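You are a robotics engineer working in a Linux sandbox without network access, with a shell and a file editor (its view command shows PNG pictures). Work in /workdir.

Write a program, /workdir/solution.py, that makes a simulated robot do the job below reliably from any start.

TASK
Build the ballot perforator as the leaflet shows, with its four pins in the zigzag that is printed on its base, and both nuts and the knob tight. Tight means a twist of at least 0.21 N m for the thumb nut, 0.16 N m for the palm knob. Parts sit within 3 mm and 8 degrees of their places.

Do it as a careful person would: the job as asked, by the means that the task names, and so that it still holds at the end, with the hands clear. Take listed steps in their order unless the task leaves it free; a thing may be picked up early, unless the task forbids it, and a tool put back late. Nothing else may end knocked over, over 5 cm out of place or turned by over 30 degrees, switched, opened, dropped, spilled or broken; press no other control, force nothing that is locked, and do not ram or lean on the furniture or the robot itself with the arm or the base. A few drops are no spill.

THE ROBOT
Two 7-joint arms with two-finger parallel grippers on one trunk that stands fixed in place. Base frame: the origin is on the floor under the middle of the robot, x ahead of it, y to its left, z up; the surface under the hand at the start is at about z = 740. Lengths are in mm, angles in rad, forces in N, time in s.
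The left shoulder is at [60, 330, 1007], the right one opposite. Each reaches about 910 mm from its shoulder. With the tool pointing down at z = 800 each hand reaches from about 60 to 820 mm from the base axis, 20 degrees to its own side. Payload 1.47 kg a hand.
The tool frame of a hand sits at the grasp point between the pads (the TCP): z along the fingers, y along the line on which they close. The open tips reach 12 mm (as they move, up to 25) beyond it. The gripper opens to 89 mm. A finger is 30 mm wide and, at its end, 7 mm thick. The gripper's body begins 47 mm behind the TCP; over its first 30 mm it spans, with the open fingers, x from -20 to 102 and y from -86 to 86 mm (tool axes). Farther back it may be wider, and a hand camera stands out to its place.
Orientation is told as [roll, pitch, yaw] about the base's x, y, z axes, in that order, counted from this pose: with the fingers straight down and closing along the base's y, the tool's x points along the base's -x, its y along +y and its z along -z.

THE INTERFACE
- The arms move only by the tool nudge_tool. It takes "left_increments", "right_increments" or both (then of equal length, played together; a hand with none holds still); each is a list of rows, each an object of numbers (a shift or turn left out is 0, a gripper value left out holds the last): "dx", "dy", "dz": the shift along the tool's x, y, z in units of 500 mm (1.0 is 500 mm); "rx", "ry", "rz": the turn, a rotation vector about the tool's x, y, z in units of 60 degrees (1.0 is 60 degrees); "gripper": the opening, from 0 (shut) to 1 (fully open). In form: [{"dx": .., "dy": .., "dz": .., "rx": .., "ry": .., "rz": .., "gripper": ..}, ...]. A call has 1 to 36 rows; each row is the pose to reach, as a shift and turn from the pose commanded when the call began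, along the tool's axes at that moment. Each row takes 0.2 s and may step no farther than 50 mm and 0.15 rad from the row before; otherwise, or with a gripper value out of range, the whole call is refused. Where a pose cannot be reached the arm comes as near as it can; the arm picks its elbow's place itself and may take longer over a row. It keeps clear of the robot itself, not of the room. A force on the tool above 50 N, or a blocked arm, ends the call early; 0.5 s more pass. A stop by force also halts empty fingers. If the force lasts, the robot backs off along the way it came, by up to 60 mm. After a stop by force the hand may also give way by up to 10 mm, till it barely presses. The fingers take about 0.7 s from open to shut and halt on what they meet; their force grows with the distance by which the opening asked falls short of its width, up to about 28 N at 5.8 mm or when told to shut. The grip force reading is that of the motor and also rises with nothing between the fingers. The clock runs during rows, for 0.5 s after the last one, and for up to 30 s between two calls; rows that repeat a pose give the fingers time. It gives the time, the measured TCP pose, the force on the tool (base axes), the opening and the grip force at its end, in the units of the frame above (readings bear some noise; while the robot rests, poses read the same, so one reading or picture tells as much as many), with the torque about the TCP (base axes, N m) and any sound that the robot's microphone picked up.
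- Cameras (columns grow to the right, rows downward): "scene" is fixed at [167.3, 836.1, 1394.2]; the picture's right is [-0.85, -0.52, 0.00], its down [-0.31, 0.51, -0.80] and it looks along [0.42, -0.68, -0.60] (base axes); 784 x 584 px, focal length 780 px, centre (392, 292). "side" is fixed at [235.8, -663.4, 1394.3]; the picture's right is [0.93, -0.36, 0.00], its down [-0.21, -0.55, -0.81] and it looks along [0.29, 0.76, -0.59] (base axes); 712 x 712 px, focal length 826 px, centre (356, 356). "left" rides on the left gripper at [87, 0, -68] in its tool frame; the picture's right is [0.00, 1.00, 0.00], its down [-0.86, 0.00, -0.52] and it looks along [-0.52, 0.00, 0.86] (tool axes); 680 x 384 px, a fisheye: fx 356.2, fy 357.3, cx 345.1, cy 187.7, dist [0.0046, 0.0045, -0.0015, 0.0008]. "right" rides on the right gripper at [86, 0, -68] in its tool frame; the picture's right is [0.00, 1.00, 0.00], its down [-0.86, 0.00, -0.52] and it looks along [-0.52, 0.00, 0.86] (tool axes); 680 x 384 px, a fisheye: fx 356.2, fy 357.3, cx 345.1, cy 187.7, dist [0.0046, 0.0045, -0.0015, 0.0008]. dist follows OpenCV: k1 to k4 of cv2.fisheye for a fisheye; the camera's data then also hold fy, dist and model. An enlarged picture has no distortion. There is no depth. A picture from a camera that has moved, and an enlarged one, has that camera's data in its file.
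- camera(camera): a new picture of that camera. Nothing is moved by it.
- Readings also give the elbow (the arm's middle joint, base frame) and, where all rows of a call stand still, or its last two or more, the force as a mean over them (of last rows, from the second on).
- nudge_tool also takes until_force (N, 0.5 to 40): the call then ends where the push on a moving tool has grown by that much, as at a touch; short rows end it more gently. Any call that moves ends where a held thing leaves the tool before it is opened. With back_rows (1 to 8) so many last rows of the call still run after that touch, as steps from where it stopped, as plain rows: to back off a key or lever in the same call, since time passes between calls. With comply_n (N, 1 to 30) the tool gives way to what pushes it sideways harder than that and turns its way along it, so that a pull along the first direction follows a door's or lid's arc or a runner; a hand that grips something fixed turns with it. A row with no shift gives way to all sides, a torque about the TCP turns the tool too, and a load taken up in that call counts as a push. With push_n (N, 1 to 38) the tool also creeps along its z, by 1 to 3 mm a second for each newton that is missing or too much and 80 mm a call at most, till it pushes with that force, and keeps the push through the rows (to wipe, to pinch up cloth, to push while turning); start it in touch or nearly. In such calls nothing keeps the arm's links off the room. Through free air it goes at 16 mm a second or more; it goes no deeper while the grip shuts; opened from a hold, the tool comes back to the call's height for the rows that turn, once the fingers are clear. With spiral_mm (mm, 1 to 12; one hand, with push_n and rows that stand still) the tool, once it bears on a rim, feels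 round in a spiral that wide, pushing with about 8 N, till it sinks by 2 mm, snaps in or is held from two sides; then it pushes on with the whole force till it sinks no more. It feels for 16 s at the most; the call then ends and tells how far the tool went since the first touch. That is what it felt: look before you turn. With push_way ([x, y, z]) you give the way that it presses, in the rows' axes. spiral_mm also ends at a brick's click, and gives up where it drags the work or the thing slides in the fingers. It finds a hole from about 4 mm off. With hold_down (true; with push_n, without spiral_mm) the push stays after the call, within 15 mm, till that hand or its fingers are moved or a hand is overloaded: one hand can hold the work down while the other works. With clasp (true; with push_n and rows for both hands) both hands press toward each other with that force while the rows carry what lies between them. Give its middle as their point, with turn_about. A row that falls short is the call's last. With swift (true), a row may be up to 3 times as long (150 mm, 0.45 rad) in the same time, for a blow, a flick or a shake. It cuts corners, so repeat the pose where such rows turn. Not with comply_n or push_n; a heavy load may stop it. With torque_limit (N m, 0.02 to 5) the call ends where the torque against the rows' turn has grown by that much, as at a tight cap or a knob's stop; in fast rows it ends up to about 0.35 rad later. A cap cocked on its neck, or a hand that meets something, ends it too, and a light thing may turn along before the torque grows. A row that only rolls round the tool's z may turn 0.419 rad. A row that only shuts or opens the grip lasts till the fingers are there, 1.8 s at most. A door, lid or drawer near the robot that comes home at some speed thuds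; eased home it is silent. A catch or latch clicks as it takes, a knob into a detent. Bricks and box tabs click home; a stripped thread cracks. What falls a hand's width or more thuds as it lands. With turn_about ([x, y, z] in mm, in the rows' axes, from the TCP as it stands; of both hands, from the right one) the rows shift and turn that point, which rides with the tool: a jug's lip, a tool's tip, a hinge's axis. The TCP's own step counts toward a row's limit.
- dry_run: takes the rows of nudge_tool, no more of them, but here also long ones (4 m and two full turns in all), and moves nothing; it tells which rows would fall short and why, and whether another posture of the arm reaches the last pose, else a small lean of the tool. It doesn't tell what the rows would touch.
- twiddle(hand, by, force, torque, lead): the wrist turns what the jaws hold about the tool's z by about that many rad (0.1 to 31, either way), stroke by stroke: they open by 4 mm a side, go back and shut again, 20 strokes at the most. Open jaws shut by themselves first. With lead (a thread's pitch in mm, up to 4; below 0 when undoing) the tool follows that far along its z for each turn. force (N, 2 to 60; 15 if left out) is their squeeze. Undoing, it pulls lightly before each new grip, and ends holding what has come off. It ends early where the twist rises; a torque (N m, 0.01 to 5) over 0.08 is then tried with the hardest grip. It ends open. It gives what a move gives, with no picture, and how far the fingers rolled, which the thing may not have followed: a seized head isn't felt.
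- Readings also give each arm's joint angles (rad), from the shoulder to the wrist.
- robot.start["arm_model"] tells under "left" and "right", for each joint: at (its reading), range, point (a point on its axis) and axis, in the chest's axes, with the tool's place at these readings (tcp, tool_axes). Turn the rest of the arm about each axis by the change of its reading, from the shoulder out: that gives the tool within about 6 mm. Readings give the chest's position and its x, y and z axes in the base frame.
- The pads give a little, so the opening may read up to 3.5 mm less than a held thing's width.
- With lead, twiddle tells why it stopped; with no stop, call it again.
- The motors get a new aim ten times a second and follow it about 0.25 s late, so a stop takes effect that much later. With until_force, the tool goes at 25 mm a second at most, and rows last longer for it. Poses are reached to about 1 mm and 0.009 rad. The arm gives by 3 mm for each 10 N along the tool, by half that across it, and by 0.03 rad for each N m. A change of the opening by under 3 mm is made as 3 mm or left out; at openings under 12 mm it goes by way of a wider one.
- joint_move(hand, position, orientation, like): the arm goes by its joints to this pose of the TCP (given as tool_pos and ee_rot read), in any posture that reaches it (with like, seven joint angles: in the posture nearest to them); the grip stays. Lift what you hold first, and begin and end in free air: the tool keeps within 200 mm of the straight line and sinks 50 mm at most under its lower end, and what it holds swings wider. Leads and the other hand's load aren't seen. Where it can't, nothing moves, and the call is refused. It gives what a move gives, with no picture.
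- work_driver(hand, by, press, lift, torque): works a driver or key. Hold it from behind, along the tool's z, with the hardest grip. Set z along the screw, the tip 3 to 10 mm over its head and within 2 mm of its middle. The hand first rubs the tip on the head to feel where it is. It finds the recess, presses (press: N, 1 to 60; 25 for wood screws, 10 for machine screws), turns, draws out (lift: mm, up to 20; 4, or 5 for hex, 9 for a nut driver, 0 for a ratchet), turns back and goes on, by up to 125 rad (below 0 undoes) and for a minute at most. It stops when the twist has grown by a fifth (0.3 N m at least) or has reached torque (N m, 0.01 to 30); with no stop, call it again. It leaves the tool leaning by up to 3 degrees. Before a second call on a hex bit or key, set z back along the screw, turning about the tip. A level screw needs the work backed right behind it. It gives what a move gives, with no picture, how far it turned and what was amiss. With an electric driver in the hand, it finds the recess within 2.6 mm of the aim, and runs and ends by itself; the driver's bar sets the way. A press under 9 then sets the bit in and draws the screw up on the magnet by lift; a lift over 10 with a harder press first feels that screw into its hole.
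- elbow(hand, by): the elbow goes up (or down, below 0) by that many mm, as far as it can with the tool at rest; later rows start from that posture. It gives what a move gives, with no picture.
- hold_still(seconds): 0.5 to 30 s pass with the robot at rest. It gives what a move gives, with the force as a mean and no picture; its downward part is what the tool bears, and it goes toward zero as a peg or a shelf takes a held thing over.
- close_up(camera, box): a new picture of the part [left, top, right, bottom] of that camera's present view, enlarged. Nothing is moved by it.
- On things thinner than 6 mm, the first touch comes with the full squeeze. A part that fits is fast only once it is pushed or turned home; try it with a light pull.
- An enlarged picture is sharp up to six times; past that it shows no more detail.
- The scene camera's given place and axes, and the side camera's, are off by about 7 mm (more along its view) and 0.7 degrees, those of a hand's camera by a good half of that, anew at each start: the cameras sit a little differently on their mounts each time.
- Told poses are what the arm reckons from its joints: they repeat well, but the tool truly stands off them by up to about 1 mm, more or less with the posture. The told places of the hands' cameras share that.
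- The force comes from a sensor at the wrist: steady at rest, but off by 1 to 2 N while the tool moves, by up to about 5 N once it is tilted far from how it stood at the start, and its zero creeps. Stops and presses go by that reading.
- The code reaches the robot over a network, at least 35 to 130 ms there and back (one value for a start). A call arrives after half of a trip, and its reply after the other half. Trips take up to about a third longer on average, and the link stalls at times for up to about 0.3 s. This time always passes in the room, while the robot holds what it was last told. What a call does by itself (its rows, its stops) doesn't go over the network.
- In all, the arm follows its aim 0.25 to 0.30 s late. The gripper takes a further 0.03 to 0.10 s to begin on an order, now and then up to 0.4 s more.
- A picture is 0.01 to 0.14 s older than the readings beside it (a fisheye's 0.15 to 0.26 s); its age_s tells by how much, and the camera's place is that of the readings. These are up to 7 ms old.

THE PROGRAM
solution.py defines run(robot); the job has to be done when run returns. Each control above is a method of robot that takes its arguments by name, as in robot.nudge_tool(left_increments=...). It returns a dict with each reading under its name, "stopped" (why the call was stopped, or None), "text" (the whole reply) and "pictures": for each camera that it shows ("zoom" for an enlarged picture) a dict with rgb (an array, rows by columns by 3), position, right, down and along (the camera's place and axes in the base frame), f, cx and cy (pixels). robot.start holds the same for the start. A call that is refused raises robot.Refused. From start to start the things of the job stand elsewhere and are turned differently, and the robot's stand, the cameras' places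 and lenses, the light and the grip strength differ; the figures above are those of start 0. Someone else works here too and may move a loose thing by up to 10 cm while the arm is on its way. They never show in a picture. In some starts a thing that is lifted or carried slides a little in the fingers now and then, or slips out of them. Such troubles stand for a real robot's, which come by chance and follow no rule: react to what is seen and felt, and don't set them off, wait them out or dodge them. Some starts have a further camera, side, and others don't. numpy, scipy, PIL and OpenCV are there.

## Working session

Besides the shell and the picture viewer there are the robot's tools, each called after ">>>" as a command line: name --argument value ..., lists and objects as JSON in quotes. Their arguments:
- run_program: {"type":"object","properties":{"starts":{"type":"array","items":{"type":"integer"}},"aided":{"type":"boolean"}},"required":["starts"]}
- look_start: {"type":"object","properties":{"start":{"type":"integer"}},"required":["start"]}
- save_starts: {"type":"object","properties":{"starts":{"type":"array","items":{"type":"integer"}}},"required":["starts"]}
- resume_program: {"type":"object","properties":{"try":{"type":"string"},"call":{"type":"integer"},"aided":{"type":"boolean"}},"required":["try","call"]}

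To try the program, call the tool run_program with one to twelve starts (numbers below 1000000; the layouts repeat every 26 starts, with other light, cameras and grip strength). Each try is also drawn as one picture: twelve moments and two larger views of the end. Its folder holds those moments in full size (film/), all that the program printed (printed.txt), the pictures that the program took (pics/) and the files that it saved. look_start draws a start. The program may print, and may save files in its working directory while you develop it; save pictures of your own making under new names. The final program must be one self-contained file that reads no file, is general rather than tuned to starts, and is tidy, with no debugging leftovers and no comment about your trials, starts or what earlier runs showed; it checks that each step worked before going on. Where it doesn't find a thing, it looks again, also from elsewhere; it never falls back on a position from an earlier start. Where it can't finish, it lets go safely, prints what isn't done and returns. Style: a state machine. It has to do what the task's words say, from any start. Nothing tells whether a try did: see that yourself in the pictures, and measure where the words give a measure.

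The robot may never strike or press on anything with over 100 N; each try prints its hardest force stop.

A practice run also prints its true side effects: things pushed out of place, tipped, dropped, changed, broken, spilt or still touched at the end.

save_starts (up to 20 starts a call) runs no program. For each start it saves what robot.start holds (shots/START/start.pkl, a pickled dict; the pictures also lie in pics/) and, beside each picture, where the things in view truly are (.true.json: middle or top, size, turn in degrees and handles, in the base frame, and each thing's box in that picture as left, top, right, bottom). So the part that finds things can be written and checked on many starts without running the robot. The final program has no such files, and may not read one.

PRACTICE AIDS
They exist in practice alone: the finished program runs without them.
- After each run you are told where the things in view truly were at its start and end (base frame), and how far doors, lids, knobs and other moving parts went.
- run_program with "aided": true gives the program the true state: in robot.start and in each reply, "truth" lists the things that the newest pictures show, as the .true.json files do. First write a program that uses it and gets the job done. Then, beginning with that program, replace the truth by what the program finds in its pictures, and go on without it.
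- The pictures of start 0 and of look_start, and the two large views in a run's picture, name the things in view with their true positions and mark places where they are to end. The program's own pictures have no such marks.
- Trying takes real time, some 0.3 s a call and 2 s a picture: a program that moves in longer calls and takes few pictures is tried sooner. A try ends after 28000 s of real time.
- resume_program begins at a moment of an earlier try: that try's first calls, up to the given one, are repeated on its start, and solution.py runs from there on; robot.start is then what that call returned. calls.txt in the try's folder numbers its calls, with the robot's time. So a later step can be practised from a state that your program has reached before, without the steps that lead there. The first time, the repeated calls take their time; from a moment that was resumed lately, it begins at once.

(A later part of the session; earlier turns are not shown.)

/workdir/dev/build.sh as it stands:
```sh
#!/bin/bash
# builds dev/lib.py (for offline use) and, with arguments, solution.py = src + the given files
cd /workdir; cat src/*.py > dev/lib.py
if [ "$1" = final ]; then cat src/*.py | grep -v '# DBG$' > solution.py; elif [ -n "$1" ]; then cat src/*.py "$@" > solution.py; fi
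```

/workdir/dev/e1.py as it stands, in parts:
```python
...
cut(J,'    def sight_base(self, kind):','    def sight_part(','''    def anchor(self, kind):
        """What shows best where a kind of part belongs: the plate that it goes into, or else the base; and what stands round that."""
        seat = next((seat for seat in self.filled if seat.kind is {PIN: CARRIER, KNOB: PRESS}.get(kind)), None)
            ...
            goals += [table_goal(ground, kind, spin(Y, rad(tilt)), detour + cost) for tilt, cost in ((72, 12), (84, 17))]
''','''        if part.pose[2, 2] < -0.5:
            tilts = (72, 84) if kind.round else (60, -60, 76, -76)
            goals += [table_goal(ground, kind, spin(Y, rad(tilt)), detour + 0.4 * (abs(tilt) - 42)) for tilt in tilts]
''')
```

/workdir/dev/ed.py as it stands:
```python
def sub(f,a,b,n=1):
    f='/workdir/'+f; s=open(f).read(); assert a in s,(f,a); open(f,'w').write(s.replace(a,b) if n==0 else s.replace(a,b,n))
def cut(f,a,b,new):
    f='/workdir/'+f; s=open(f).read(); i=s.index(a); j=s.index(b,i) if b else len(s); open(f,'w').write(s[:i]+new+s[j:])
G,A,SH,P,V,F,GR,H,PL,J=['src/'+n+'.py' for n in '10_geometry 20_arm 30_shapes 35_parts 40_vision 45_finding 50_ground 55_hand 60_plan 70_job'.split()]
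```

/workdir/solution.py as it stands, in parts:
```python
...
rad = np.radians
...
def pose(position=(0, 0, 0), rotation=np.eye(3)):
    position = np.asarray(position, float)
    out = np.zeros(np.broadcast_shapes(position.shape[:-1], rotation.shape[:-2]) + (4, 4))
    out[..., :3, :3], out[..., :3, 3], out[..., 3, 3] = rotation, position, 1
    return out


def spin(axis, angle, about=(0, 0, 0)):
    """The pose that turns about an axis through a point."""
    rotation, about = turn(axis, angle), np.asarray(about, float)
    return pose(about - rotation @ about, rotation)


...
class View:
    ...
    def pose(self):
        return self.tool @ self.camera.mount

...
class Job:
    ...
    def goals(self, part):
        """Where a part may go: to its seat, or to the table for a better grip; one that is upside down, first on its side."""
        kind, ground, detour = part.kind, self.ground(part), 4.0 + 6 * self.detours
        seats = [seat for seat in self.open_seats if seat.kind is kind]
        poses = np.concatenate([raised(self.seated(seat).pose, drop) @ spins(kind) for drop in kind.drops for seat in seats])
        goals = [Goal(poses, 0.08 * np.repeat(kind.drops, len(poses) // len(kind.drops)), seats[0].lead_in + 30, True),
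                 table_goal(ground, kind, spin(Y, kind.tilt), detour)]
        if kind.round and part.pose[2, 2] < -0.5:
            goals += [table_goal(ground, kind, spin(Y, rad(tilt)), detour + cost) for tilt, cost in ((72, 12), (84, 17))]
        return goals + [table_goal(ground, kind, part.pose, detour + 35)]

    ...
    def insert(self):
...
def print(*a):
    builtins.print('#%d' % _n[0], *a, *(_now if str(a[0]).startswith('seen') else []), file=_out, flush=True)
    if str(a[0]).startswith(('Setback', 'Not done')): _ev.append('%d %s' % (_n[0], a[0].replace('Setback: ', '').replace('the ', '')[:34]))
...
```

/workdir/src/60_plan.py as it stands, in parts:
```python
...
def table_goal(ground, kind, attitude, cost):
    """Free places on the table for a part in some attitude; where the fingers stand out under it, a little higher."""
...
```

```bash
cd /workdir && sed -n 300,600p src/70_job.py
```

```text
        """The best way to take a part, and its cost with what has to follow."""
        ground = self.ground(part)
        return best_take(ways_to_take(hands, ground, part), ground, part, self.goals(part))

    def choose(self):
        if not self.open_seats:
            return None
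        kind, self.seat = self.open_seats[0].kind, None
        if self.slack and kind is not NUT:
            self.seat, self.part = self.slack[0], self.seated(self.slack[0])
            return self.reach_thread
        plans = [(part, *self.plan(part, self.hands)) for part in self.things if part.kind is kind]
        if not plans:
            raise Setback(f"no {kind.name} is to be seen")
        self.part, self.take, _ = min(plans, key=lambda plan: plan[2])
        return self.approach if self.take else self.shove

    def shove(self):
        """Pushes a part that no grip reaches to a better place."""
        self.attempts += 1
        self.things.remove(self.part)
        self.examine(self.part)
        if self.part not in self.things or self.plan(self.part, self.hands)[0]:
            return self.choose
        plan = way_to_shove(self.hands, self.ground(self.part), self.part)
        if not plan:
            raise Setback(f"the {self.part.kind.name} is out of reach")
        way, stroke = plan
        print('SHOVE', self.part.kind.name, self.part.middle, way.cost, stroke)  # DBG
        self.go(way, backed(way.tool, STANDOFF), 0)
        if not self.hand.slide(way.tool, 3, until_force=4):
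            self.hand.slide(pose(stroke) @ way.tool, 4, until_force=15)
        self.hand.move(backed(self.hand.aim, STANDOFF))
        self.things.remove(self.part)
        return self.search

    def approach(self):
        part, expected = self.part, self.part.pose
        self.go(self.take, backed(self.take.tool, STANDOFF), part.kind.width + 12)
        view, others = self.hand.look(part, 15), self.around(part)
        rolls = spin(X, rad([0, -7, 7] if part.kind in PLATES else [0]))
        part.pose, quality = best_fit(measure(Thing(part.kind, where), [view], others, 3) for where in part.pose @ rolls)
        if quality < (FAINT if part.kind is PIN else SURE):  # steel mirrors the table
            self.things.remove(part)
            raise Setback(f"the {part.kind.name} is not where it was")
        take, _ = self.plan(part, [self.hand])
        if take and near(self.take.tool, take.tool, 25, 0.3):
            self.take = take
        elif near(expected, part.pose, 2, 0.06):
            self.take.tool = part.pose @ inv(expected) @ self.take.tool
        else:
            self.take = take
            self.attempts += 0.25
            return self.approach if take else self.choose
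        return self.pick

    def pick(self):
        hand, part, tool = self.hand, self.part, self.take.tool
        hand.grip(self.take.opening)
        hand.move(backed(tool, 40))
        if hand.slide(backed(tool, 4), 5, until_force=6):
            hand.move(backed(tool, STANDOFF))
            self.things.remove(part)
            raise Setback(f"something is in the way to the {part.kind.name}")
        hand.slide(tool, 1, until_force=4)
        self.things.remove(part)
        if not hand.seize(part):
            self.blanks.append(part.middle)
            hand.move(backed(tool, STANDOFF))
            raise Setback(f"the grip has missed the {part.kind.name}")
        self.gripped_at = self.attempts
        hand.move(raised(hand.aim, 35), 12)
        return self.inspect

    def inspect(self):
        """Sees how the part is held, and decides where it goes; after two setbacks with one grip, to the table."""
        quality, self.seat = self.feel_load(), None
        hand, goals = self.hand, self.goals(self.hand.held)
        if quality < FAINT or self.attempts >= self.gripped_at + 2:
            goals = goals[1:]
        ways = [(way, goal) for goal in goals if (way := way_to_leave(hand, self.ground(), hand.load, goal))]
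        if not ways:
            raise Setback(f"there is no place for the {hand.load.kind.name}")
        self.leave, goal = min(ways, key=lambda pair: pair[0].cost - 2.5 * pair[1].fitting)
        self.target = goal.poses[self.leave.index]
        return self.align if goal.fitting else self.set_down

    def set_down(self):
        """Lays the part on the table. One that may topple is looked at again, and after trouble the whole table is."""
        troubled = self.attempts >= self.gripped_at + 2
        self.lay_down()
        self.detours += 1
        self.attempts += 1
        kind = self.part.kind
        self.part.pose = pose((*carry(self.target, kind.middle)[:2], TABLE)) @ kind.lying(self.target)
        if self.target[2, 3] > self.part.pose[2, 3] + 1 or abs(self.target[2, 2] - np.cos(kind.tilt)) > 0.02:
            self.things.remove(self.part)
            self.examine(self.part)
        return self.search if troubled else self.choose

    # ------------------------------------------------------------------ states: fitting a part

    def align(self):
        hand, kind = self.hand, self.hand.load.kind
        target = inv(self.base.pose) @ self.target
        seat = min((seat for seat in self.open_seats if seat.kind is kind), key=lambda seat: norm(place(target) - seat.at))
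        self.drop = target[2, 3] - seat.at[2]
        self.target = raised(target, -self.drop)
        hover, sides = self.tool_at(seat.lead_in + 30), []
        if kind in PLATES:  # a plate hides the base, so that is looked at from one side
            tools = pose(np.array([[-100.0], [100], [-75], [75]]) * self.base.pose[:3, 1]) @ hover
            sides = reaches(hand, self.ground(), tools, np.where(hand.clear(self.ground(), tools, 11), (0, 1, 1, 2), np.inf))
        self.go(*sides[:1] or (self.leave, hover))
        if not self.sight_base(hand.held, [hand.look(self.anchor(kind)[0], 10)]):
            raise Setback("the base is not where it was")
        self.go(self.leave, self.tool_at(seat.lead_in + 15))
        self.seat = seat
        if self.feel_load() < FAINT:
            raise Setback(f"the {kind.name} has shifted in the fingers")
        self.idle = hand.torque(hand.held.middle)
        return self.insert

    def insert(self):
        hand, seat = self.hand, self.seat
        levels = {PIN: [seat.lead_in - 1.5], NUT: [seat.lead_in - 1], KNOB: [seat.lead_in]}
        if not all(map(self.feel_through, levels.get(seat.kind, [seat.lead_in - 1, THREAD_FOOT - seat.at[2]]))):
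            hand.slide(self.tool_at(seat.lead_in + 15), 5)
            raise Setback(f"the {seat.kind.name} does not go in")
        if seat.kind in TIGHT:
            hand.slide(self.tool_at(4), 1.0, until_force=3)
            print('entered', self.height(hand.held))  # DBG
            return self.screw
        if not hand.slide(self.tool_at(self.drop + 2), 4.0, until_force=5):
            hand.slide(self.tool_at(self.drop), 1.0, until_force=4)
        self.let_go(seat.lead_in + 30)
        return self.verify

    def verify(self):
        """Looks from where the hand is whether the part has reached its seat."""
        self.things.remove(self.part)
        part, quality = self.sight_part([self.hand.look(self.seated(self.seat), 30)])
        if quality > SURE + 0.1 and self.height(part) < 2.5:
            return self.done
        self.things.append(self.part)
        return self.check_seat

    def check_seat(self):
        """Looks from several sides whether the part is in its seat, has stuck above it or is gone."""
        seat = self.seat
        views = self.walk_round(self.hands, self.seated(seat), [(bearing, 0.2, 210) for bearing in (3.1, 1.6, 4.7)], 50)
        self.things = [thing for thing in self.things if thing is not self.part]
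        self.sight_base(self.seated(seat), views)
        self.part, quality = self.sight_part(views)
        if quality < SURE:
            self.seat = None
            self.attempts += 1
            return self.search
        if seat.kind in TIGHT:
            return self.reach_thread
        if self.height(self.part) < 2.5:
            return self.done
        self.things.append(self.part)
        return self.press_home

    def press_home(self):
        """Presses lightly on a part that has stuck above its seat, and wiggles it; a plate at its higher end."""
        part = self.part
        along = np.sign(part.pose[2, 0]) * np.array([38, 30, 22]) if part.kind in PLATES else [0]
        way = way_to_press(self.hands, self.ground(), carry(part.pose, grid(along, [0], [part.kind.solids[0].hull[:, 2].max()])))
        if not way:
            raise Setback(f"the {part.kind.name} has stuck out of reach")
        above = raised(way.tool, 60)
        self.go(way, above, 0)
        if self.hand.slide(raised(way.tool, -4 - self.height(part)), 2, until_force=4):
            self.hand.rub(3.0, 3.0)
        self.hand.move(above)
        self.hand.grip(60)
        self.attempts += 1
        return self.check_seat

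    # ------------------------------------------------------------------ states: screwing

    def reach_thread(self):
        """Brings the open hand over a nut or the knob that is on its thread."""
        way = way_to_turn(self.hands, self.ground(self.seat), self.part)
        if not way:
            raise Setback(f"the {self.part.kind.name} is out of reach")
        self.go(way, raised(way.tool, 35), self.part.kind.width + RELEASE)
        return self.regrip

    def regrip(self):
        """Winds the open hand back, and takes the nut or knob again, square and centred."""
        hand, part, kind = self.hand, self.part, self.part.kind
        views = [hand.look(part, 12)]
        tool = upright_grip(part, heading(-hand.aim[:3, 0]))
        hand.wind(part.middle, -free_turn(hand, self.ground(self.seat), tool, part.middle, -1))
        views.append(hand.look(part, 12))
        part.pose, quality = fit(Thing(kind, pose(place(part.pose))), views, self.around(self.seat), 6, (1.5, 1.5, 3, 1, 1, 0))
        print('seen %.2f' % quality, place(inv(self.seated(self.seat).pose) @ part.pose))  # DBG
        if quality < SURE or hand.slide(upright_grip(part, heading(-hand.aim[:3, 0])), 3, until_force=6):
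            hand.move(raised(hand.aim, 40))
            raise Setback(f"the {kind.name} is not where it was")
        self.idle = hand.torque(part.middle)
        if not hand.seize(part):
            hand.move(raised(hand.aim, 40))
            raise Setback(f"the grip has missed the {kind.name}")
        hand.load.pose = inv(hand.aim) @ part.pose
        return self.screw

    def screw(self):
        """One stroke. One nut alone would tip the press plate, so the first is only run down till it touches."""
        hand, seat, kind = self.hand, self.seat, self.seat.kind
        part = Thing(kind, hand.aim @ hand.load.pose)
        angle = free_turn(hand, self.ground(seat), hand.aim, part.middle, 1)
        to_seat = max(self.height(part), 0.02) * 2 * np.pi / THREAD_PITCH
        snug = to_seat < angle and any(other.kind is kind and other is not seat for other in self.open_seats)
        stopped = hand.wind(part.middle, to_seat if snug else angle, push_n=3, torque_limit=0.8 * TIGHT[kind])
        print('twist %.2f' % (hand.torque(part.middle) - self.idle), 'angle %.1f' % angle, 'height %.1f' % self.height(hand.held))  # DBG
        hand.check_load()
        self.attempts += 0.1 + angle / 40
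        if stopped and not snug:
            return self.tighten
        self.release_thread(40 * snug)
        return self.done if snug else self.regrip

    def tighten(self):
        """Turns on in small steps till the twist is far over the mark, or has been over it often enough."""
        hand, centre, ground = self.hand, self.hand.held.middle, self.ground(self.seat)
        mark, twists = TIGHT[self.seat.kind], [0.0]
        if self.seat.kind is NUT:  # its twist grows over a long way
            hand.wind(centre, min(free_turn(hand, ground, hand.aim, centre, 1) / 2 + 0.1, 1.6), torque_limit=2.4 * mark)
        for _ in np.arange(0, min(free_turn(hand, ground, hand.aim, centre, 1) + 0.2, 2.2), 0.06):
            hand.wind(centre, 0.06, 0.021)
            twists.append(hand.torque(centre) - self.idle)
            slipping = twists[-1] < max(twists) - 0.15
            needed = (6 if self.seat.kind is NUT else 20) / (1 + slipping)
            if sum(twist > 1.12 * mark for twist in twists) >= needed or twists[-1] > 2.5 * mark:
                print('TIGHT', *['%.2f' % twist for twist in twists[1:]], 'height %.1f' % self.height(hand.held))  # DBG
                return self.check_thread
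            if len(twists) > 9 and max(twists) < 0.5 * mark:
                break
        print('twists', *['%.2f' % twist for twist in twists[1:]])  # DBG
        self.release_thread(0)
        return self.regrip

    def check_thread(self):
        """A part that is tight above its seat has bound, and is wound back."""
        hand, seat, centre = self.hand, self.seat, self.hand.held.middle
        bound = self.height(hand.held) > 3.5
        if bound:
            hand.wind(centre, -free_turn(hand, self.ground(seat), hand.aim, centre, -1))
        self.release_thread(40)
        if bound:
            raise Setback(f"the {seat.kind.name} binds above its seat")
        return self.done

    # ------------------------------------------------------------------ states: ending

    def done(self):
        """Ticks off a seat. Once both nuts are on, each of them is tightened once more."""
        seat, self.seat, self.attempts, self.detours, self.blanks = self.seat, None, 0, 0, []
        if seat in self.slack:
            self.slack.remove(seat)
        else:
            print(f"Fitted: {seat.kind.name}.")
            self.open_seats.remove(seat)
            self.filled.append(seat)
            self.slack += [seat] if seat.kind is NUT else []
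        return self.choose

    def empty_hand(self):
        hand = self.hand
        self.withdraw()
        if hand.load:
            goal = table_goal(self.ground(), hand.load.kind, hand.held.pose, 0)
            self.leave = way_to_leave(hand, self.ground(), hand.load, goal)
            if self.leave:
                self.lay_down()
            else:
                hand.slide(raised(hand.aim, TABLE - hand.held.middle[2]), 5, until_force=4)
                self.let_go(STANDOFF)

    def finish(self):
        """Lets go safely, takes the hands clear and tells what is not done."""
        for step in [self.empty_hand] + [functools.partial(hand.park, self.ground()) for hand in self.hands]:
            try:
                step()
            except Setback as setback:
                print(f"Setback: {setback}.")
        undone = [f"{seat.kind.name} not tightened" for seat in self.slack]
        undone += [f"{seat.kind.name} not fitted" for seat in self.open_seats]
        if undone or not self.filled:
            print(f"Not done: {', '.join(undone) or 'nothing is fitted'}.")
        else:
            print("The perforator is built, with both nuts and the knob tight.")


def run(robot):
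    Job(robot).run()
```

```bash
cd /workdir && cp -r src src_030x && cp src_029/35_parts.py src_029/45_finding.py src_029/60_plan.py src/ && cd dev && python - <<'EOF'
from ed import *
sub(J, '''        if part.pose[2, 2] < -0.5:
            tilts = (72, 84) if kind.round else (60, -60, 76, -76)
            goals += [table_goal(ground, kind, spin(Y, rad(tilt)), detour + 0.4 * (abs(tilt) - 42)) for tilt in tilts]
''', '''        if kind.round and part.pose[2, 2] < -0.5:
            goals += [table_goal(ground, kind, spin(Y, rad(tilt)), detour + cost) for tilt, cost in ((72, 12), (84, 17))]
''')
sub(J, '''"""What shows best where a kind of part belongs: the plate that it goes into, or else the base; and what stands round that."""''',
 '''"""The plate that a kind of part goes into, or else the base, and the things round that."""''')
EOF
cd .. && dev/build.sh && dev/build.sh final && diff final_029.py solution.py; python - <<'EOF'
import ast,re,sys
s=open('/workdir/solution.py').read()
ast.parse(s)
print(len(s.splitlines()), max(map(len,s.splitlines())), 'DBG' in s, re.findall(r'print\(.*',s))
sys.path.insert(0,'/workdir'); import solution
EOF
```

```text
1623,1624c1623,1624
<     def sight_base(self, kind):
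<         """Measures where the assembly stands, by the plate that a kind of part goes into or else by the base."""
---
>     def anchor(self, kind):
>         """The plate that a kind of part goes into, or else the base, and the things round that."""
1626,1631c1626,1634
<         anchor = self.seated(seat) if seat else self.base
<         others = [*self.around(seat, anchor), self.hand.held]
<         where, quality = fit(anchor, [self.hand.look(anchor, 10)], others, 6, (2, 2, 1, 0.15, 0.15, 1))
<         if quality < SURE:
<             raise Setback("the base is not where it was")
<         self.base.pose = where @ inv(anchor.pose) @ self.base.pose
---
>         return (self.seated(seat), self.around(seat)) if seat else (self.base, self.around(self.base))
> 
>     def sight_base(self, part, views):
>         """Measures where the assembly stands under a part; tells whether the pictures show it."""
>         anchor, others = self.anchor(part.kind)
>         where, quality = fit(anchor, views, [*others, part], 6, (2, 2, 1, 0.15, 0.15, 1))
>         if quality > SURE:
>             self.base.pose = where @ inv(anchor.pose) @ self.base.pose
>         return quality > SURE
1656a1660,1661
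>             if self.attempts > self.gripped_at:  # dragging has not helped, so it is lifted each time
>                 hand.slide(self.tool_at(level + 2), 3)
1839c1844,1845
<         self.sight_base(kind)
---
>         if not self.sight_base(hand.held, [hand.look(self.anchor(kind)[0], 10)]):
>             raise Setback("the base is not where it was")
1874a1881
>         self.sight_base(self.seated(seat), views)
1967c1974
<         bound = self.height(hand.held) > 2.5
---
>         bound = self.height(hand.held) > 3.5
2024 130 False ['print(f"Setback: {setback}.")', 'print(f"Fitted: {seat.kind.name}.")', 'print(f"Setback: {setback}.")', 'print(f"Not done: {\', \'.join(undone) or \'nothing is fitted\'}.")', 'print("The perforator is built, with both nuts and the knob tight.")']
```

>>> run_program --starts '[10010,10011,10012,10013,10020,10021,10027,10028]'

```text
start 10010: the program ran to its end; ended at 1870 s after 977 calls; force stops 0; side effects: none; picture: runs/031_start10010/film.png
truly, at the start (base frame, mm): perforator base middle [625.0, 168.0, 792.0], turned -88.0 degrees; die plate middle [465.0, 421.0, 753.0], turned 75.0 degrees; guide plate middle [689.0, 344.0, 751.0], turned 170.0 degrees; pin plate middle [459.0, -66.0, 744.0], turned -91.0 degrees; press plate middle [668.0, -157.0, 762.0], turned 83.0 degrees; marking pin middle [524.0, 60.0, 745.0], turned -33.0 degrees; marking pin middle [488.0, 134.0, 745.0], turned -59.0 degrees; marking pin middle [444.0, 215.0, 745.0], turned -90.0 degrees; marking pin middle [638.0, -291.0, 745.0], turned -136.0 degrees; buffer sleeve middle [503.0, 186.0, 750.0], turned -67.0 degrees; buffer sleeve middle [725.0, 503.0, 750.0], turned 179.0 degrees; thumb nut middle [750.0, 15.0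, 747.0], turned 88.0 degrees; thumb nut middle [716.0, -38.0, 747.0], turned 148.0 degrees; palm knob middle [782.0, -123.0, 756.0], turned -147.0 degrees; plate rest middle [551.0, 401.0, 746.0], turned -97.0 degrees; pin block middle [730.0, 140.0, 755.0], turned -90.0 degrees
truly, at the end (base frame, mm): perforator base middle [625.0, 168.0, 792.0], turned -88.0 degrees; die plate middle [625.0, 167.0, 764.0], turned 92.0 degrees; guide plate middle [625.0, 168.0, 773.0], turned 92.0 degrees; pin plate middle [625.0, 168.0, 802.0], turned -88.0 degrees; press plate middle [625.0, 167.0, 828.0], turned -88.0 degrees; marking pin middle [637.0, 202.0, 795.0], turned -165.0 degrees; marking pin middle [611.0, 179.0, 795.0], turned 82.0 degrees; marking pin middle [639.0, 158.0, 795.0], turned 89.0 degrees; marking pin middle [612.0, 135.0, 795.0], turned 77.0 degrees; buffer sleeve middle [623.0, 230.0, 788.0], turned -66.0 degrees; buffer sleeve middle [628.0, 106.0, 788.0], turned 135.0 degrees; thumb nut middle [622.0, 230.0, 834.0], turned 106.0 degrees; thumb nut middle [627.0, 106.0, 835.0], turned 20.0 degrees; palm knob middle [625.0, 168.0, 844.0], turned 125.0 degrees; plate rest middle [551.0, 401.0, 746.0], turned -98.0 degrees
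Fitted: die plate.
Fitted: guide plate.
Fitted: buffer sleeve.
Fitted: buffer sleeve.
Fitted: pin plate.
Fitted: marking pin.
Setback: the grip has missed the marking pin.
Fitted: marking pin.
Fitted: marking pin.
Fitted: marking pin.
Fitted: press plate.
Fitted: thumb nut.
Fitted: thumb nut.
Fitted: palm knob.
The perforator is built, with both nuts and the knob tight.

start 10011: the program ran to its end; ended at 1509 s after 785 calls; force stops 0; side effects: none; picture: runs/031_start10011/film.png
truly, at the start (base frame, mm): perforator base middle [513.0, 117.0, 792.0], turned 131.0 degrees; die plate middle [418.0, 411.0, 744.0], turned 0.0 degrees; guide plate middle [662.0, 325.0, 754.0], turned 68.0 degrees; pin plate middle [373.0, -50.0, 744.0], turned -13.0 degrees; press plate middle [728.0, -115.0, 750.0], turned -79.0 degrees; marking pin middle [786.0, 374.0, 745.0], turned -161.0 degrees; marking pin middle [565.0, 262.0, 745.0], turned 0.0 degrees; marking pin middle [783.0, 228.0, 745.0], turned -91.0 degrees; marking pin middle [869.0, -110.0, 745.0], turned -110.0 degrees; buffer sleeve middle [657.0, 89.0, 750.0], turned 127.0 degrees; buffer sleeve middle [728.0, 511.0, 750.0], turned 112.0 degrees; thumb nut middle [776.0, -39.0, 747.0], turned -170.0 degrees; thumb nut middle [668.0, -286.0, 747.0], turned -152.0 degrees; palm knob middle [607.0, -209.0, 756.0], turned 132.0 degrees; plate rest middle [595.0, 375.0, 746.0], turned -90.0 degrees; plate rest middle [595.0, -95.0, 746.0], turned -90.0 degrees
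truly, at the end (base frame, mm): perforator base middle [513.0, 116.0, 792.0], turned 131.0 degrees; die plate middle [513.0, 117.0, 764.0], turned -50.0 degrees; guide plate middle [513.0, 117.0, 773.0], turned -49.0 degrees; pin plate middle [513.0, 117.0, 802.0], turned 130.0 degrees; press plate middle [513.0, 116.0, 828.0], turned -49.0 degrees; marking pin middle [495.0, 116.0, 795.0], turned 142.0 degrees; marking pin middle [502.0, 151.0, 795.0], turned -59.0 degrees; marking pin middle [523.0, 83.0, 795.0], turned -47.0 degrees; marking pin middle [530.0, 117.0, 795.0], turned 56.0 degrees; buffer sleeve middle [553.0, 69.0, 788.0], turned 137.0 degrees; buffer sleeve middle [473.0, 163.0, 788.0], turned 2.0 degrees; thumb nut middle [473.0, 164.0, 834.0], turned -83.0 degrees; thumb nut middle [553.0, 69.0, 835.0], turned -73.0 degrees; palm knob middle [513.0, 116.0, 844.0], turned -7.0 degrees
Fitted: die plate.
Fitted: guide plate.
Fitted: buffer sleeve.
Fitted: buffer sleeve.
Fitted: pin plate.
Fitted: marking pin.
Fitted: marking pin.
Fitted: marking pin.
Fitted: marking pin.
Fitted: press plate.
Fitted: thumb nut.
Fitted: thumb nut.
Fitted: palm knob.
The perforator is built, with both nuts and the knob tight.

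start 10012: the program ran to its end; ended at 1828 s after 915 calls; force stops 0; side effects: none; picture: runs/031_start10012/film.png
truly, at the start (base frame, mm): perforator base middle [645.0, 140.0, 792.0], turned -90.0 degrees; die plate middle [536.0, 399.0, 750.0], turned -106.0 degrees; guide plate middle [674.0, 402.0, 757.0], turned -90.0 degrees; pin plate middle [509.0, -62.0, 756.0], turned -105.0 degrees; press plate middle [612.0, -80.0, 762.0], turned -87.0 degrees; marking pin middle [440.0, 167.0, 745.0], turned 27.0 degrees; marking pin middle [545.0, 221.0, 745.0], turned 118.0 degrees; marking pin middle [725.0, 286.0, 745.0], turned 166.0 degrees; marking pin middle [791.0, 300.0, 745.0], turned 88.0 degrees; buffer sleeve middle [609.0, 266.0, 750.0], turned -50.0 degrees; buffer sleeve middle [818.0, 455.0, 750.0], turned -18.0 degrees; thumb nut middle [657.0, -241.0, 747.0], turned -172.0 degrees; thumb nut middle [749.0, -305.0, 747.0], turned -117.0 degrees; palm knob middle [687.0, -153.0, 756.0], turned 67.0 degrees; plate rest middle [567.0, -82.0, 746.0], turned -87.0 degrees
truly, at the end (base frame, mm): perforator base middle [645.0, 140.0, 792.0], turned -90.0 degrees; die plate middle [645.0, 140.0, 764.0], turned -90.0 degrees; guide plate middle [645.0, 140.0, 773.0], turned -90.0 degrees; pin plate middle [645.0, 139.0, 802.0], turned -90.0 degrees; press plate middle [612.0, -80.0, 762.0], turned -87.0 degrees; marking pin middle [440.0, 167.0, 745.0], turned 27.0 degrees; marking pin middle [631.0, 107.0, 795.0], turned 133.0 degrees; marking pin middle [631.0, 150.0, 795.0], turned -21.0 degrees; marking pin middle [659.0, 128.0, 795.0], turned 158.0 degrees; buffer sleeve middle [645.0, 202.0, 788.0], turned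 -47.0 degrees; buffer sleeve middle [645.0, 78.0, 788.0], turned 31.0 degrees; thumb nut middle [657.0, -241.0, 747.0], turned -172.0 degrees; thumb nut middle [749.0, -305.0, 747.0], turned -117.0 degrees; palm knob middle [687.0, -153.0, 756.0], turned 67.0 degrees
Fitted: die plate.
Fitted: guide plate.
Fitted: buffer sleeve.
Fitted: buffer sleeve.
Fitted: pin plate.
Fitted: marking pin.
Fitted: marking pin.
Fitted: marking pin.
Setback: no marking pin is to be seen.
Setback: the marking pin is out of reach.
Setback: the marking pin is out of reach.
Setback: the marking pin is out of reach.
Setback: the marking pin is out of reach.
Not done: marking pin not fitted, press plate not fitted, thumb nut not fitted, thumb nut not fitted, palm knob not fitted.

start 10013: the program ran to its end; ended at 1886 s after 1009 calls; force stops 0; side effects: none; picture: runs/031_start10013/film.png
truly, at the start (base frame, mm): perforator base middle [603.0, 166.0, 792.0], turned -88.0 degrees; die plate middle [484.0, 334.0, 744.0], turned 87.0 degrees; guide plate middle [640.0, 375.0, 757.0], turned -90.0 degrees; pin plate middle [445.0, -72.0, 751.0], turned -153.0 degrees; press plate middle [596.0, -36.0, 761.0], turned 82.0 degrees; marking pin middle [705.0, -12.0, 745.0], turned 13.0 degrees; marking pin middle [429.0, 75.0, 745.0], turned 104.0 degrees; marking pin middle [510.0, 226.0, 745.0], turned -108.0 degrees; marking pin middle [830.0, -66.0, 745.0], turned 54.0 degrees; buffer sleeve middle [612.0, 482.0, 750.0], turned -133.0 degrees; buffer sleeve middle [737.0, 329.0, 750.0], turned -50.0 degrees; thumb nut middle [722.0, -113.0, 747.0], turned -126.0 degrees; thumb nut middle [838.0, -167.0, 747.0], turned -153.0 degrees; palm knob middle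 [532.0, -242.0, 756.0], turned 47.0 degrees; plate rest middle [570.0, -83.0, 746.0], turned -85.0 degrees; plate rest middle [595.0, 375.0, 746.0], turned -90.0 degrees
truly, at the end (base frame, mm): perforator base middle [604.0, 165.0, 792.0], turned -88.0 degrees; die plate middle [603.0, 166.0, 764.0], turned 92.0 degrees; guide plate middle [604.0, 165.0, 773.0], turned -88.0 degrees; pin plate middle [604.0, 165.0, 802.0], turned -88.0 degrees; press plate middle [603.0, 165.0, 828.0], turned 92.0 degrees; marking pin middle [618.0, 154.0, 795.0], turned 78.0 degrees; marking pin middle [591.0, 131.0, 795.0], turned 78.0 degrees; marking pin middle [590.0, 175.0, 795.0], turned 91.0 degrees; marking pin middle [617.0, 198.0, 795.0], turned 48.0 degrees; buffer sleeve middle [601.0, 227.0, 788.0], turned -162.0 degrees; buffer sleeve middle [605.0, 103.0, 788.0], turned -62.0 degrees; thumb nut middle [605.0, 104.0, 835.0], turned 67.0 degrees; thumb nut middle [602.0, 227.0, 834.0], turned -4.0 degrees; palm knob middle [603.0, 165.0, 844.0], turned 64.0 degrees
Fitted: die plate.
Setback: the guide plate has slipped.
Fitted: guide plate.
Fitted: buffer sleeve.
Fitted: buffer sleeve.
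Fitted: pin plate.
Fitted: marking pin.
Fitted: marking pin.
Fitted: marking pin.
Fitted: marking pin.
Fitted: press plate.
Fitted: thumb nut.
Setback: the thumb nut has slipped.
Fitted: thumb nut.
Setback: the palm knob has slipped.
Fitted: palm knob.
The perforator is built, with both nuts and the knob tight.

start 10020: the program ran to its end; ended at 2344 s after 1206 calls; force stops 0; side effects: none; picture: runs/031_start10020/film.png
truly, at the start (base frame, mm): perforator base middle [645.0, 190.0, 792.0], turned -90.0 degrees; die plate middle [597.0, 428.0, 747.0], turned 31.0 degrees; guide plate middle [827.0, 478.0, 745.0], turned 112.0 degrees; pin plate middle [540.0, 26.0, 752.0], turned 2.0 degrees; press plate middle [511.0, 187.0, 750.0], turned -135.0 degrees; marking pin middle [803.0, 332.0, 745.0], turned 116.0 degrees; marking pin middle [726.0, 275.0, 745.0], turned -117.0 degrees; marking pin middle [675.0, 53.0, 745.0], turned -54.0 degrees; marking pin middle [725.0, 114.0, 745.0], turned -150.0 degrees; buffer sleeve middle [750.0, 331.0, 750.0], turned -107.0 degrees; buffer sleeve middle [726.0, 225.0, 750.0], turned -48.0 degrees; thumb nut middle [769.0, -41.0, 747.0], turned -29.0 degrees; thumb nut middle [644.0, -203.0, 747.0], turned -119.0 degrees; palm knob middle [777.0, -181.0, 756.0], turned 76.0 degrees; plate rest middle [616.0, -60.0, 746.0], turned -93.0 degrees
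truly, at the end (base frame, mm): perforator base middle [645.0, 190.0, 792.0], turned -90.0 degrees; die plate middle [645.0, 189.0, 764.0], turned 90.0 degrees; guide plate middle [644.0, 190.0, 773.0], turned 90.0 degrees; pin plate middle [645.0, 190.0, 802.0], turned 90.0 degrees; press plate middle [644.0, 189.0, 828.0], turned -90.0 degrees; marking pin middle [631.0, 157.0, 795.0], turned 104.0 degrees; marking pin middle [659.0, 179.0, 795.0], turned 71.0 degrees; marking pin middle [630.0, 201.0, 795.0], turned 75.0 degrees; marking pin middle [658.0, 223.0, 795.0], turned 98.0 degrees; buffer sleeve middle [645.0, 127.0, 788.0], turned -137.0 degrees; buffer sleeve middle [644.0, 252.0, 788.0], turned -32.0 degrees; thumb nut middle [645.0, 252.0, 834.0], turned -81.0 degrees; thumb nut middle [645.0, 128.0, 835.0], turned -73.0 degrees; palm knob middle [644.0, 190.0, 844.0], turned -28.0 degrees
Setback: the grip has missed the die plate.
Setback: the grip has missed the die plate.
Fitted: die plate.
Fitted: guide plate.
Fitted: buffer sleeve.
Fitted: buffer sleeve.
Fitted: pin plate.
Fitted: marking pin.
Fitted: marking pin.
Fitted: marking pin.
Fitted: marking pin.
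Fitted: press plate.
Fitted: thumb nut.
Fitted: thumb nut.
Fitted: palm knob.
The perforator is built, with both nuts and the knob tight.

start 10021: the program ran to its end; ended at 1491 s after 828 calls; force stops 0; side effects: none; picture: runs/031_start10021/film.png
truly, at the start (base frame, mm): perforator base middle [495.0, 205.0, 792.0], turned -85.0 degrees; die plate middle [610.0, 568.0, 756.0], turned 46.0 degrees; guide plate middle [535.0, 408.0, 752.0], turned -14.0 degrees; pin plate middle [725.0, -214.0, 744.0], turned -16.0 degrees; press plate middle [461.0, 6.0, 750.0], turned -12.0 degrees; marking pin middle [653.0, 96.0, 745.0], turned 66.0 degrees; marking pin middle [602.0, 250.0, 745.0], turned -2.0 degrees; marking pin middle [591.0, 131.0, 745.0], turned 27.0 degrees; marking pin middle [755.0, 465.0, 745.0], turned 121.0 degrees; buffer sleeve middle [668.0, 212.0, 750.0], turned 62.0 degrees; buffer sleeve middle [749.0, 407.0, 750.0], turned 15.0 degrees; thumb nut middle [703.0, -12.0, 747.0], turned 59.0 degrees; thumb nut middle [811.0, -57.0, 747.0], turned -29.0 degrees; palm knob middle [779.0, 46.0, 756.0], turned -68.0 degrees; plate rest middle [588.0, -28.0, 746.0], turned -93.0 degrees; plate rest middle [592.0, 497.0, 746.0], turned -127.0 degrees
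truly, at the end (base frame, mm): perforator base middle [496.0, 205.0, 792.0], turned -85.0 degrees; die plate middle [495.0, 205.0, 764.0], turned -85.0 degrees; guide plate middle [495.0, 205.0, 773.0], turned -85.0 degrees; pin plate middle [496.0, 205.0, 802.0], turned 95.0 degrees; press plate middle [496.0, 205.0, 828.0], turned -85.0 degrees; marking pin middle [510.0, 196.0, 795.0], turned -61.0 degrees; marking pin middle [506.0, 239.0, 795.0], turned -43.0 degrees; marking pin middle [485.0, 171.0, 795.0], turned -142.0 degrees; marking pin middle [480.0, 215.0, 795.0], turned -54.0 degrees; buffer sleeve middle [501.0, 143.0, 788.0], turned 67.0 degrees; buffer sleeve middle [490.0, 267.0, 788.0], turned 5.0 degrees; thumb nut middle [501.0, 143.0, 835.0], turned 101.0 degrees; thumb nut middle [490.0, 267.0, 834.0], turned -122.0 degrees; palm knob middle [496.0, 205.0, 844.0], turned -168.0 degrees
Fitted: die plate.
Fitted: guide plate.
Fitted: buffer sleeve.
Fitted: buffer sleeve.
Fitted: pin plate.
Fitted: marking pin.
Fitted: marking pin.
Fitted: marking pin.
Fitted: marking pin.
Fitted: press plate.
Fitted: thumb nut.
Fitted: thumb nut.
Fitted: palm knob.
The perforator is built, with both nuts and the knob tight.

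start 10027: the program ran to its end; ended at 1403 s after 754 calls; force stops 0; side effects: none; picture: runs/031_start10027/film.png
truly, at the start (base frame, mm): perforator base middle [595.0, 140.0, 792.0], turned -90.0 degrees; die plate middle [468.0, 448.0, 744.0], turned -100.0 degrees; guide plate middle [663.0, 341.0, 757.0], turned -99.0 degrees; pin plate middle [501.0, -50.0, 753.0], turned 54.0 degrees; press plate middle [689.0, -222.0, 757.0], turned 107.0 degrees; marking pin middle [624.0, 469.0, 745.0], turned -170.0 degrees; marking pin middle [507.0, 73.0, 745.0], turned -63.0 degrees; marking pin middle [784.0, -208.0, 745.0], turned 12.0 degrees; marking pin middle [672.0, 60.0, 745.0], turned 159.0 degrees; buffer sleeve middle [481.0, 161.0, 750.0], turned 43.0 degrees; buffer sleeve middle [683.0, 220.0, 750.0], turned -156.0 degrees; thumb nut middle [779.0, -97.0, 747.0], turned -15.0 degrees; thumb nut middle [352.0, -93.0, 747.0], turned -32.0 degrees; palm knob middle [885.0, -210.0, 756.0], turned -87.0 degrees; plate rest middle [588.0, -91.0, 746.0], turned -92.0 degrees; plate rest middle [618.0, 348.0, 746.0], turned -99.0 degrees
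truly, at the end (base frame, mm): perforator base middle [595.0, 140.0, 792.0], turned -90.0 degrees; die plate middle [596.0, 140.0, 764.0], turned -90.0 degrees; guide plate middle [595.0, 140.0, 773.0], turned -90.0 degrees; pin plate middle [595.0, 140.0, 802.0], turned 90.0 degrees; press plate middle [596.0, 139.0, 828.0], turned 90.0 degrees; marking pin middle [609.0, 129.0, 795.0], turned 163.0 degrees; marking pin middle [581.0, 151.0, 795.0], turned -16.0 degrees; marking pin middle [581.0, 107.0, 795.0], turned 59.0 degrees; marking pin middle [610.0, 173.0, 795.0], turned 103.0 degrees; buffer sleeve middle [596.0, 78.0, 788.0], turned 44.0 degrees; buffer sleeve middle [595.0, 201.0, 788.0], turned -145.0 degrees; thumb nut middle [595.0, 78.0, 834.0], turned 81.0 degrees; thumb nut middle [595.0, 202.0, 835.0], turned -174.0 degrees; palm knob middle [596.0, 139.0, 844.0], turned -117.0 degrees
Fitted: die plate.
Fitted: guide plate.
Fitted: buffer sleeve.
Fitted: buffer sleeve.
Fitted: pin plate.
Setback: the grip has missed the marking pin.
Fitted: marking pin.
Fitted: marking pin.
Fitted: marking pin.
Fitted: marking pin.
Fitted: press plate.
Fitted: thumb nut.
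Fitted: thumb nut.
Fitted: palm knob.
The perforator is built, with both nuts and the knob tight.

start 10028: the program ran to its end; ended at 1741 s after 914 calls; force stops 0; side effects: none; picture: runs/031_start10028/film.png
truly, at the start (base frame, mm): perforator base middle [497.0, 134.0, 792.0], turned 101.0 degrees; die plate middle [600.0, 381.0, 756.0], turned 86.0 degrees; guide plate middle [678.0, 460.0, 752.0], turned -79.0 degrees; pin plate middle [476.0, -112.0, 751.0], turned -51.0 degrees; press plate middle [769.0, -208.0, 750.0], turned 97.0 degrees; marking pin middle [771.0, 498.0, 745.0], turned -53.0 degrees; marking pin middle [781.0, 275.0, 745.0], turned 12.0 degrees; marking pin middle [359.0, 213.0, 745.0], turned 44.0 degrees; marking pin middle [725.0, -77.0, 745.0], turned 8.0 degrees; buffer sleeve middle [771.0, 355.0, 750.0], turned -35.0 degrees; buffer sleeve middle [786.0, 423.0, 750.0], turned 79.0 degrees; thumb nut middle [608.0, -273.0, 747.0], turned 85.0 degrees; thumb nut middle [675.0, 135.0, 747.0], turned -96.0 degrees; palm knob middle [650.0, 39.0, 756.0], turned 74.0 degrees; plate rest middle [614.0, 327.0, 746.0], turned -85.0 degrees; plate rest middle [595.0, -95.0, 746.0], turned -90.0 degrees
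truly, at the end (base frame, mm): perforator base middle [497.0, 134.0, 792.0], turned 101.0 degrees; die plate middle [497.0, 134.0, 764.0], turned 101.0 degrees; guide plate middle [497.0, 133.0, 773.0], turned -79.0 degrees; pin plate middle [497.0, 133.0, 802.0], turned -79.0 degrees; press plate middle [497.0, 133.0, 828.0], turned 100.0 degrees; marking pin middle [513.0, 125.0, 795.0], turned -48.0 degrees; marking pin middle [504.0, 168.0, 795.0], turned -64.0 degrees; marking pin middle [489.0, 99.0, 795.0], turned 86.0 degrees; marking pin middle [481.0, 141.0, 795.0], turned 86.0 degrees; buffer sleeve middle [509.0, 73.0, 788.0], turned -73.0 degrees; buffer sleeve middle [485.0, 194.0, 788.0], turned -31.0 degrees; thumb nut middle [508.0, 73.0, 835.0], turned -135.0 degrees; thumb nut middle [485.0, 195.0, 835.0], turned -32.0 degrees; palm knob middle [497.0, 133.0, 844.0], turned -48.0 degrees
Fitted: die plate.
Fitted: guide plate.
Fitted: buffer sleeve.
Fitted: buffer sleeve.
Fitted: pin plate.
Fitted: marking pin.
Fitted: marking pin.
Fitted: marking pin.
Fitted: marking pin.
Fitted: press plate.
Fitted: thumb nut.
Fitted: thumb nut.
Setback: the palm knob has slipped.
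Setback: the palm knob has slipped.
Setback: the palm knob has slipped.
Fitted: palm knob.
The perforator is built, with both nuts and the knob tight.
```

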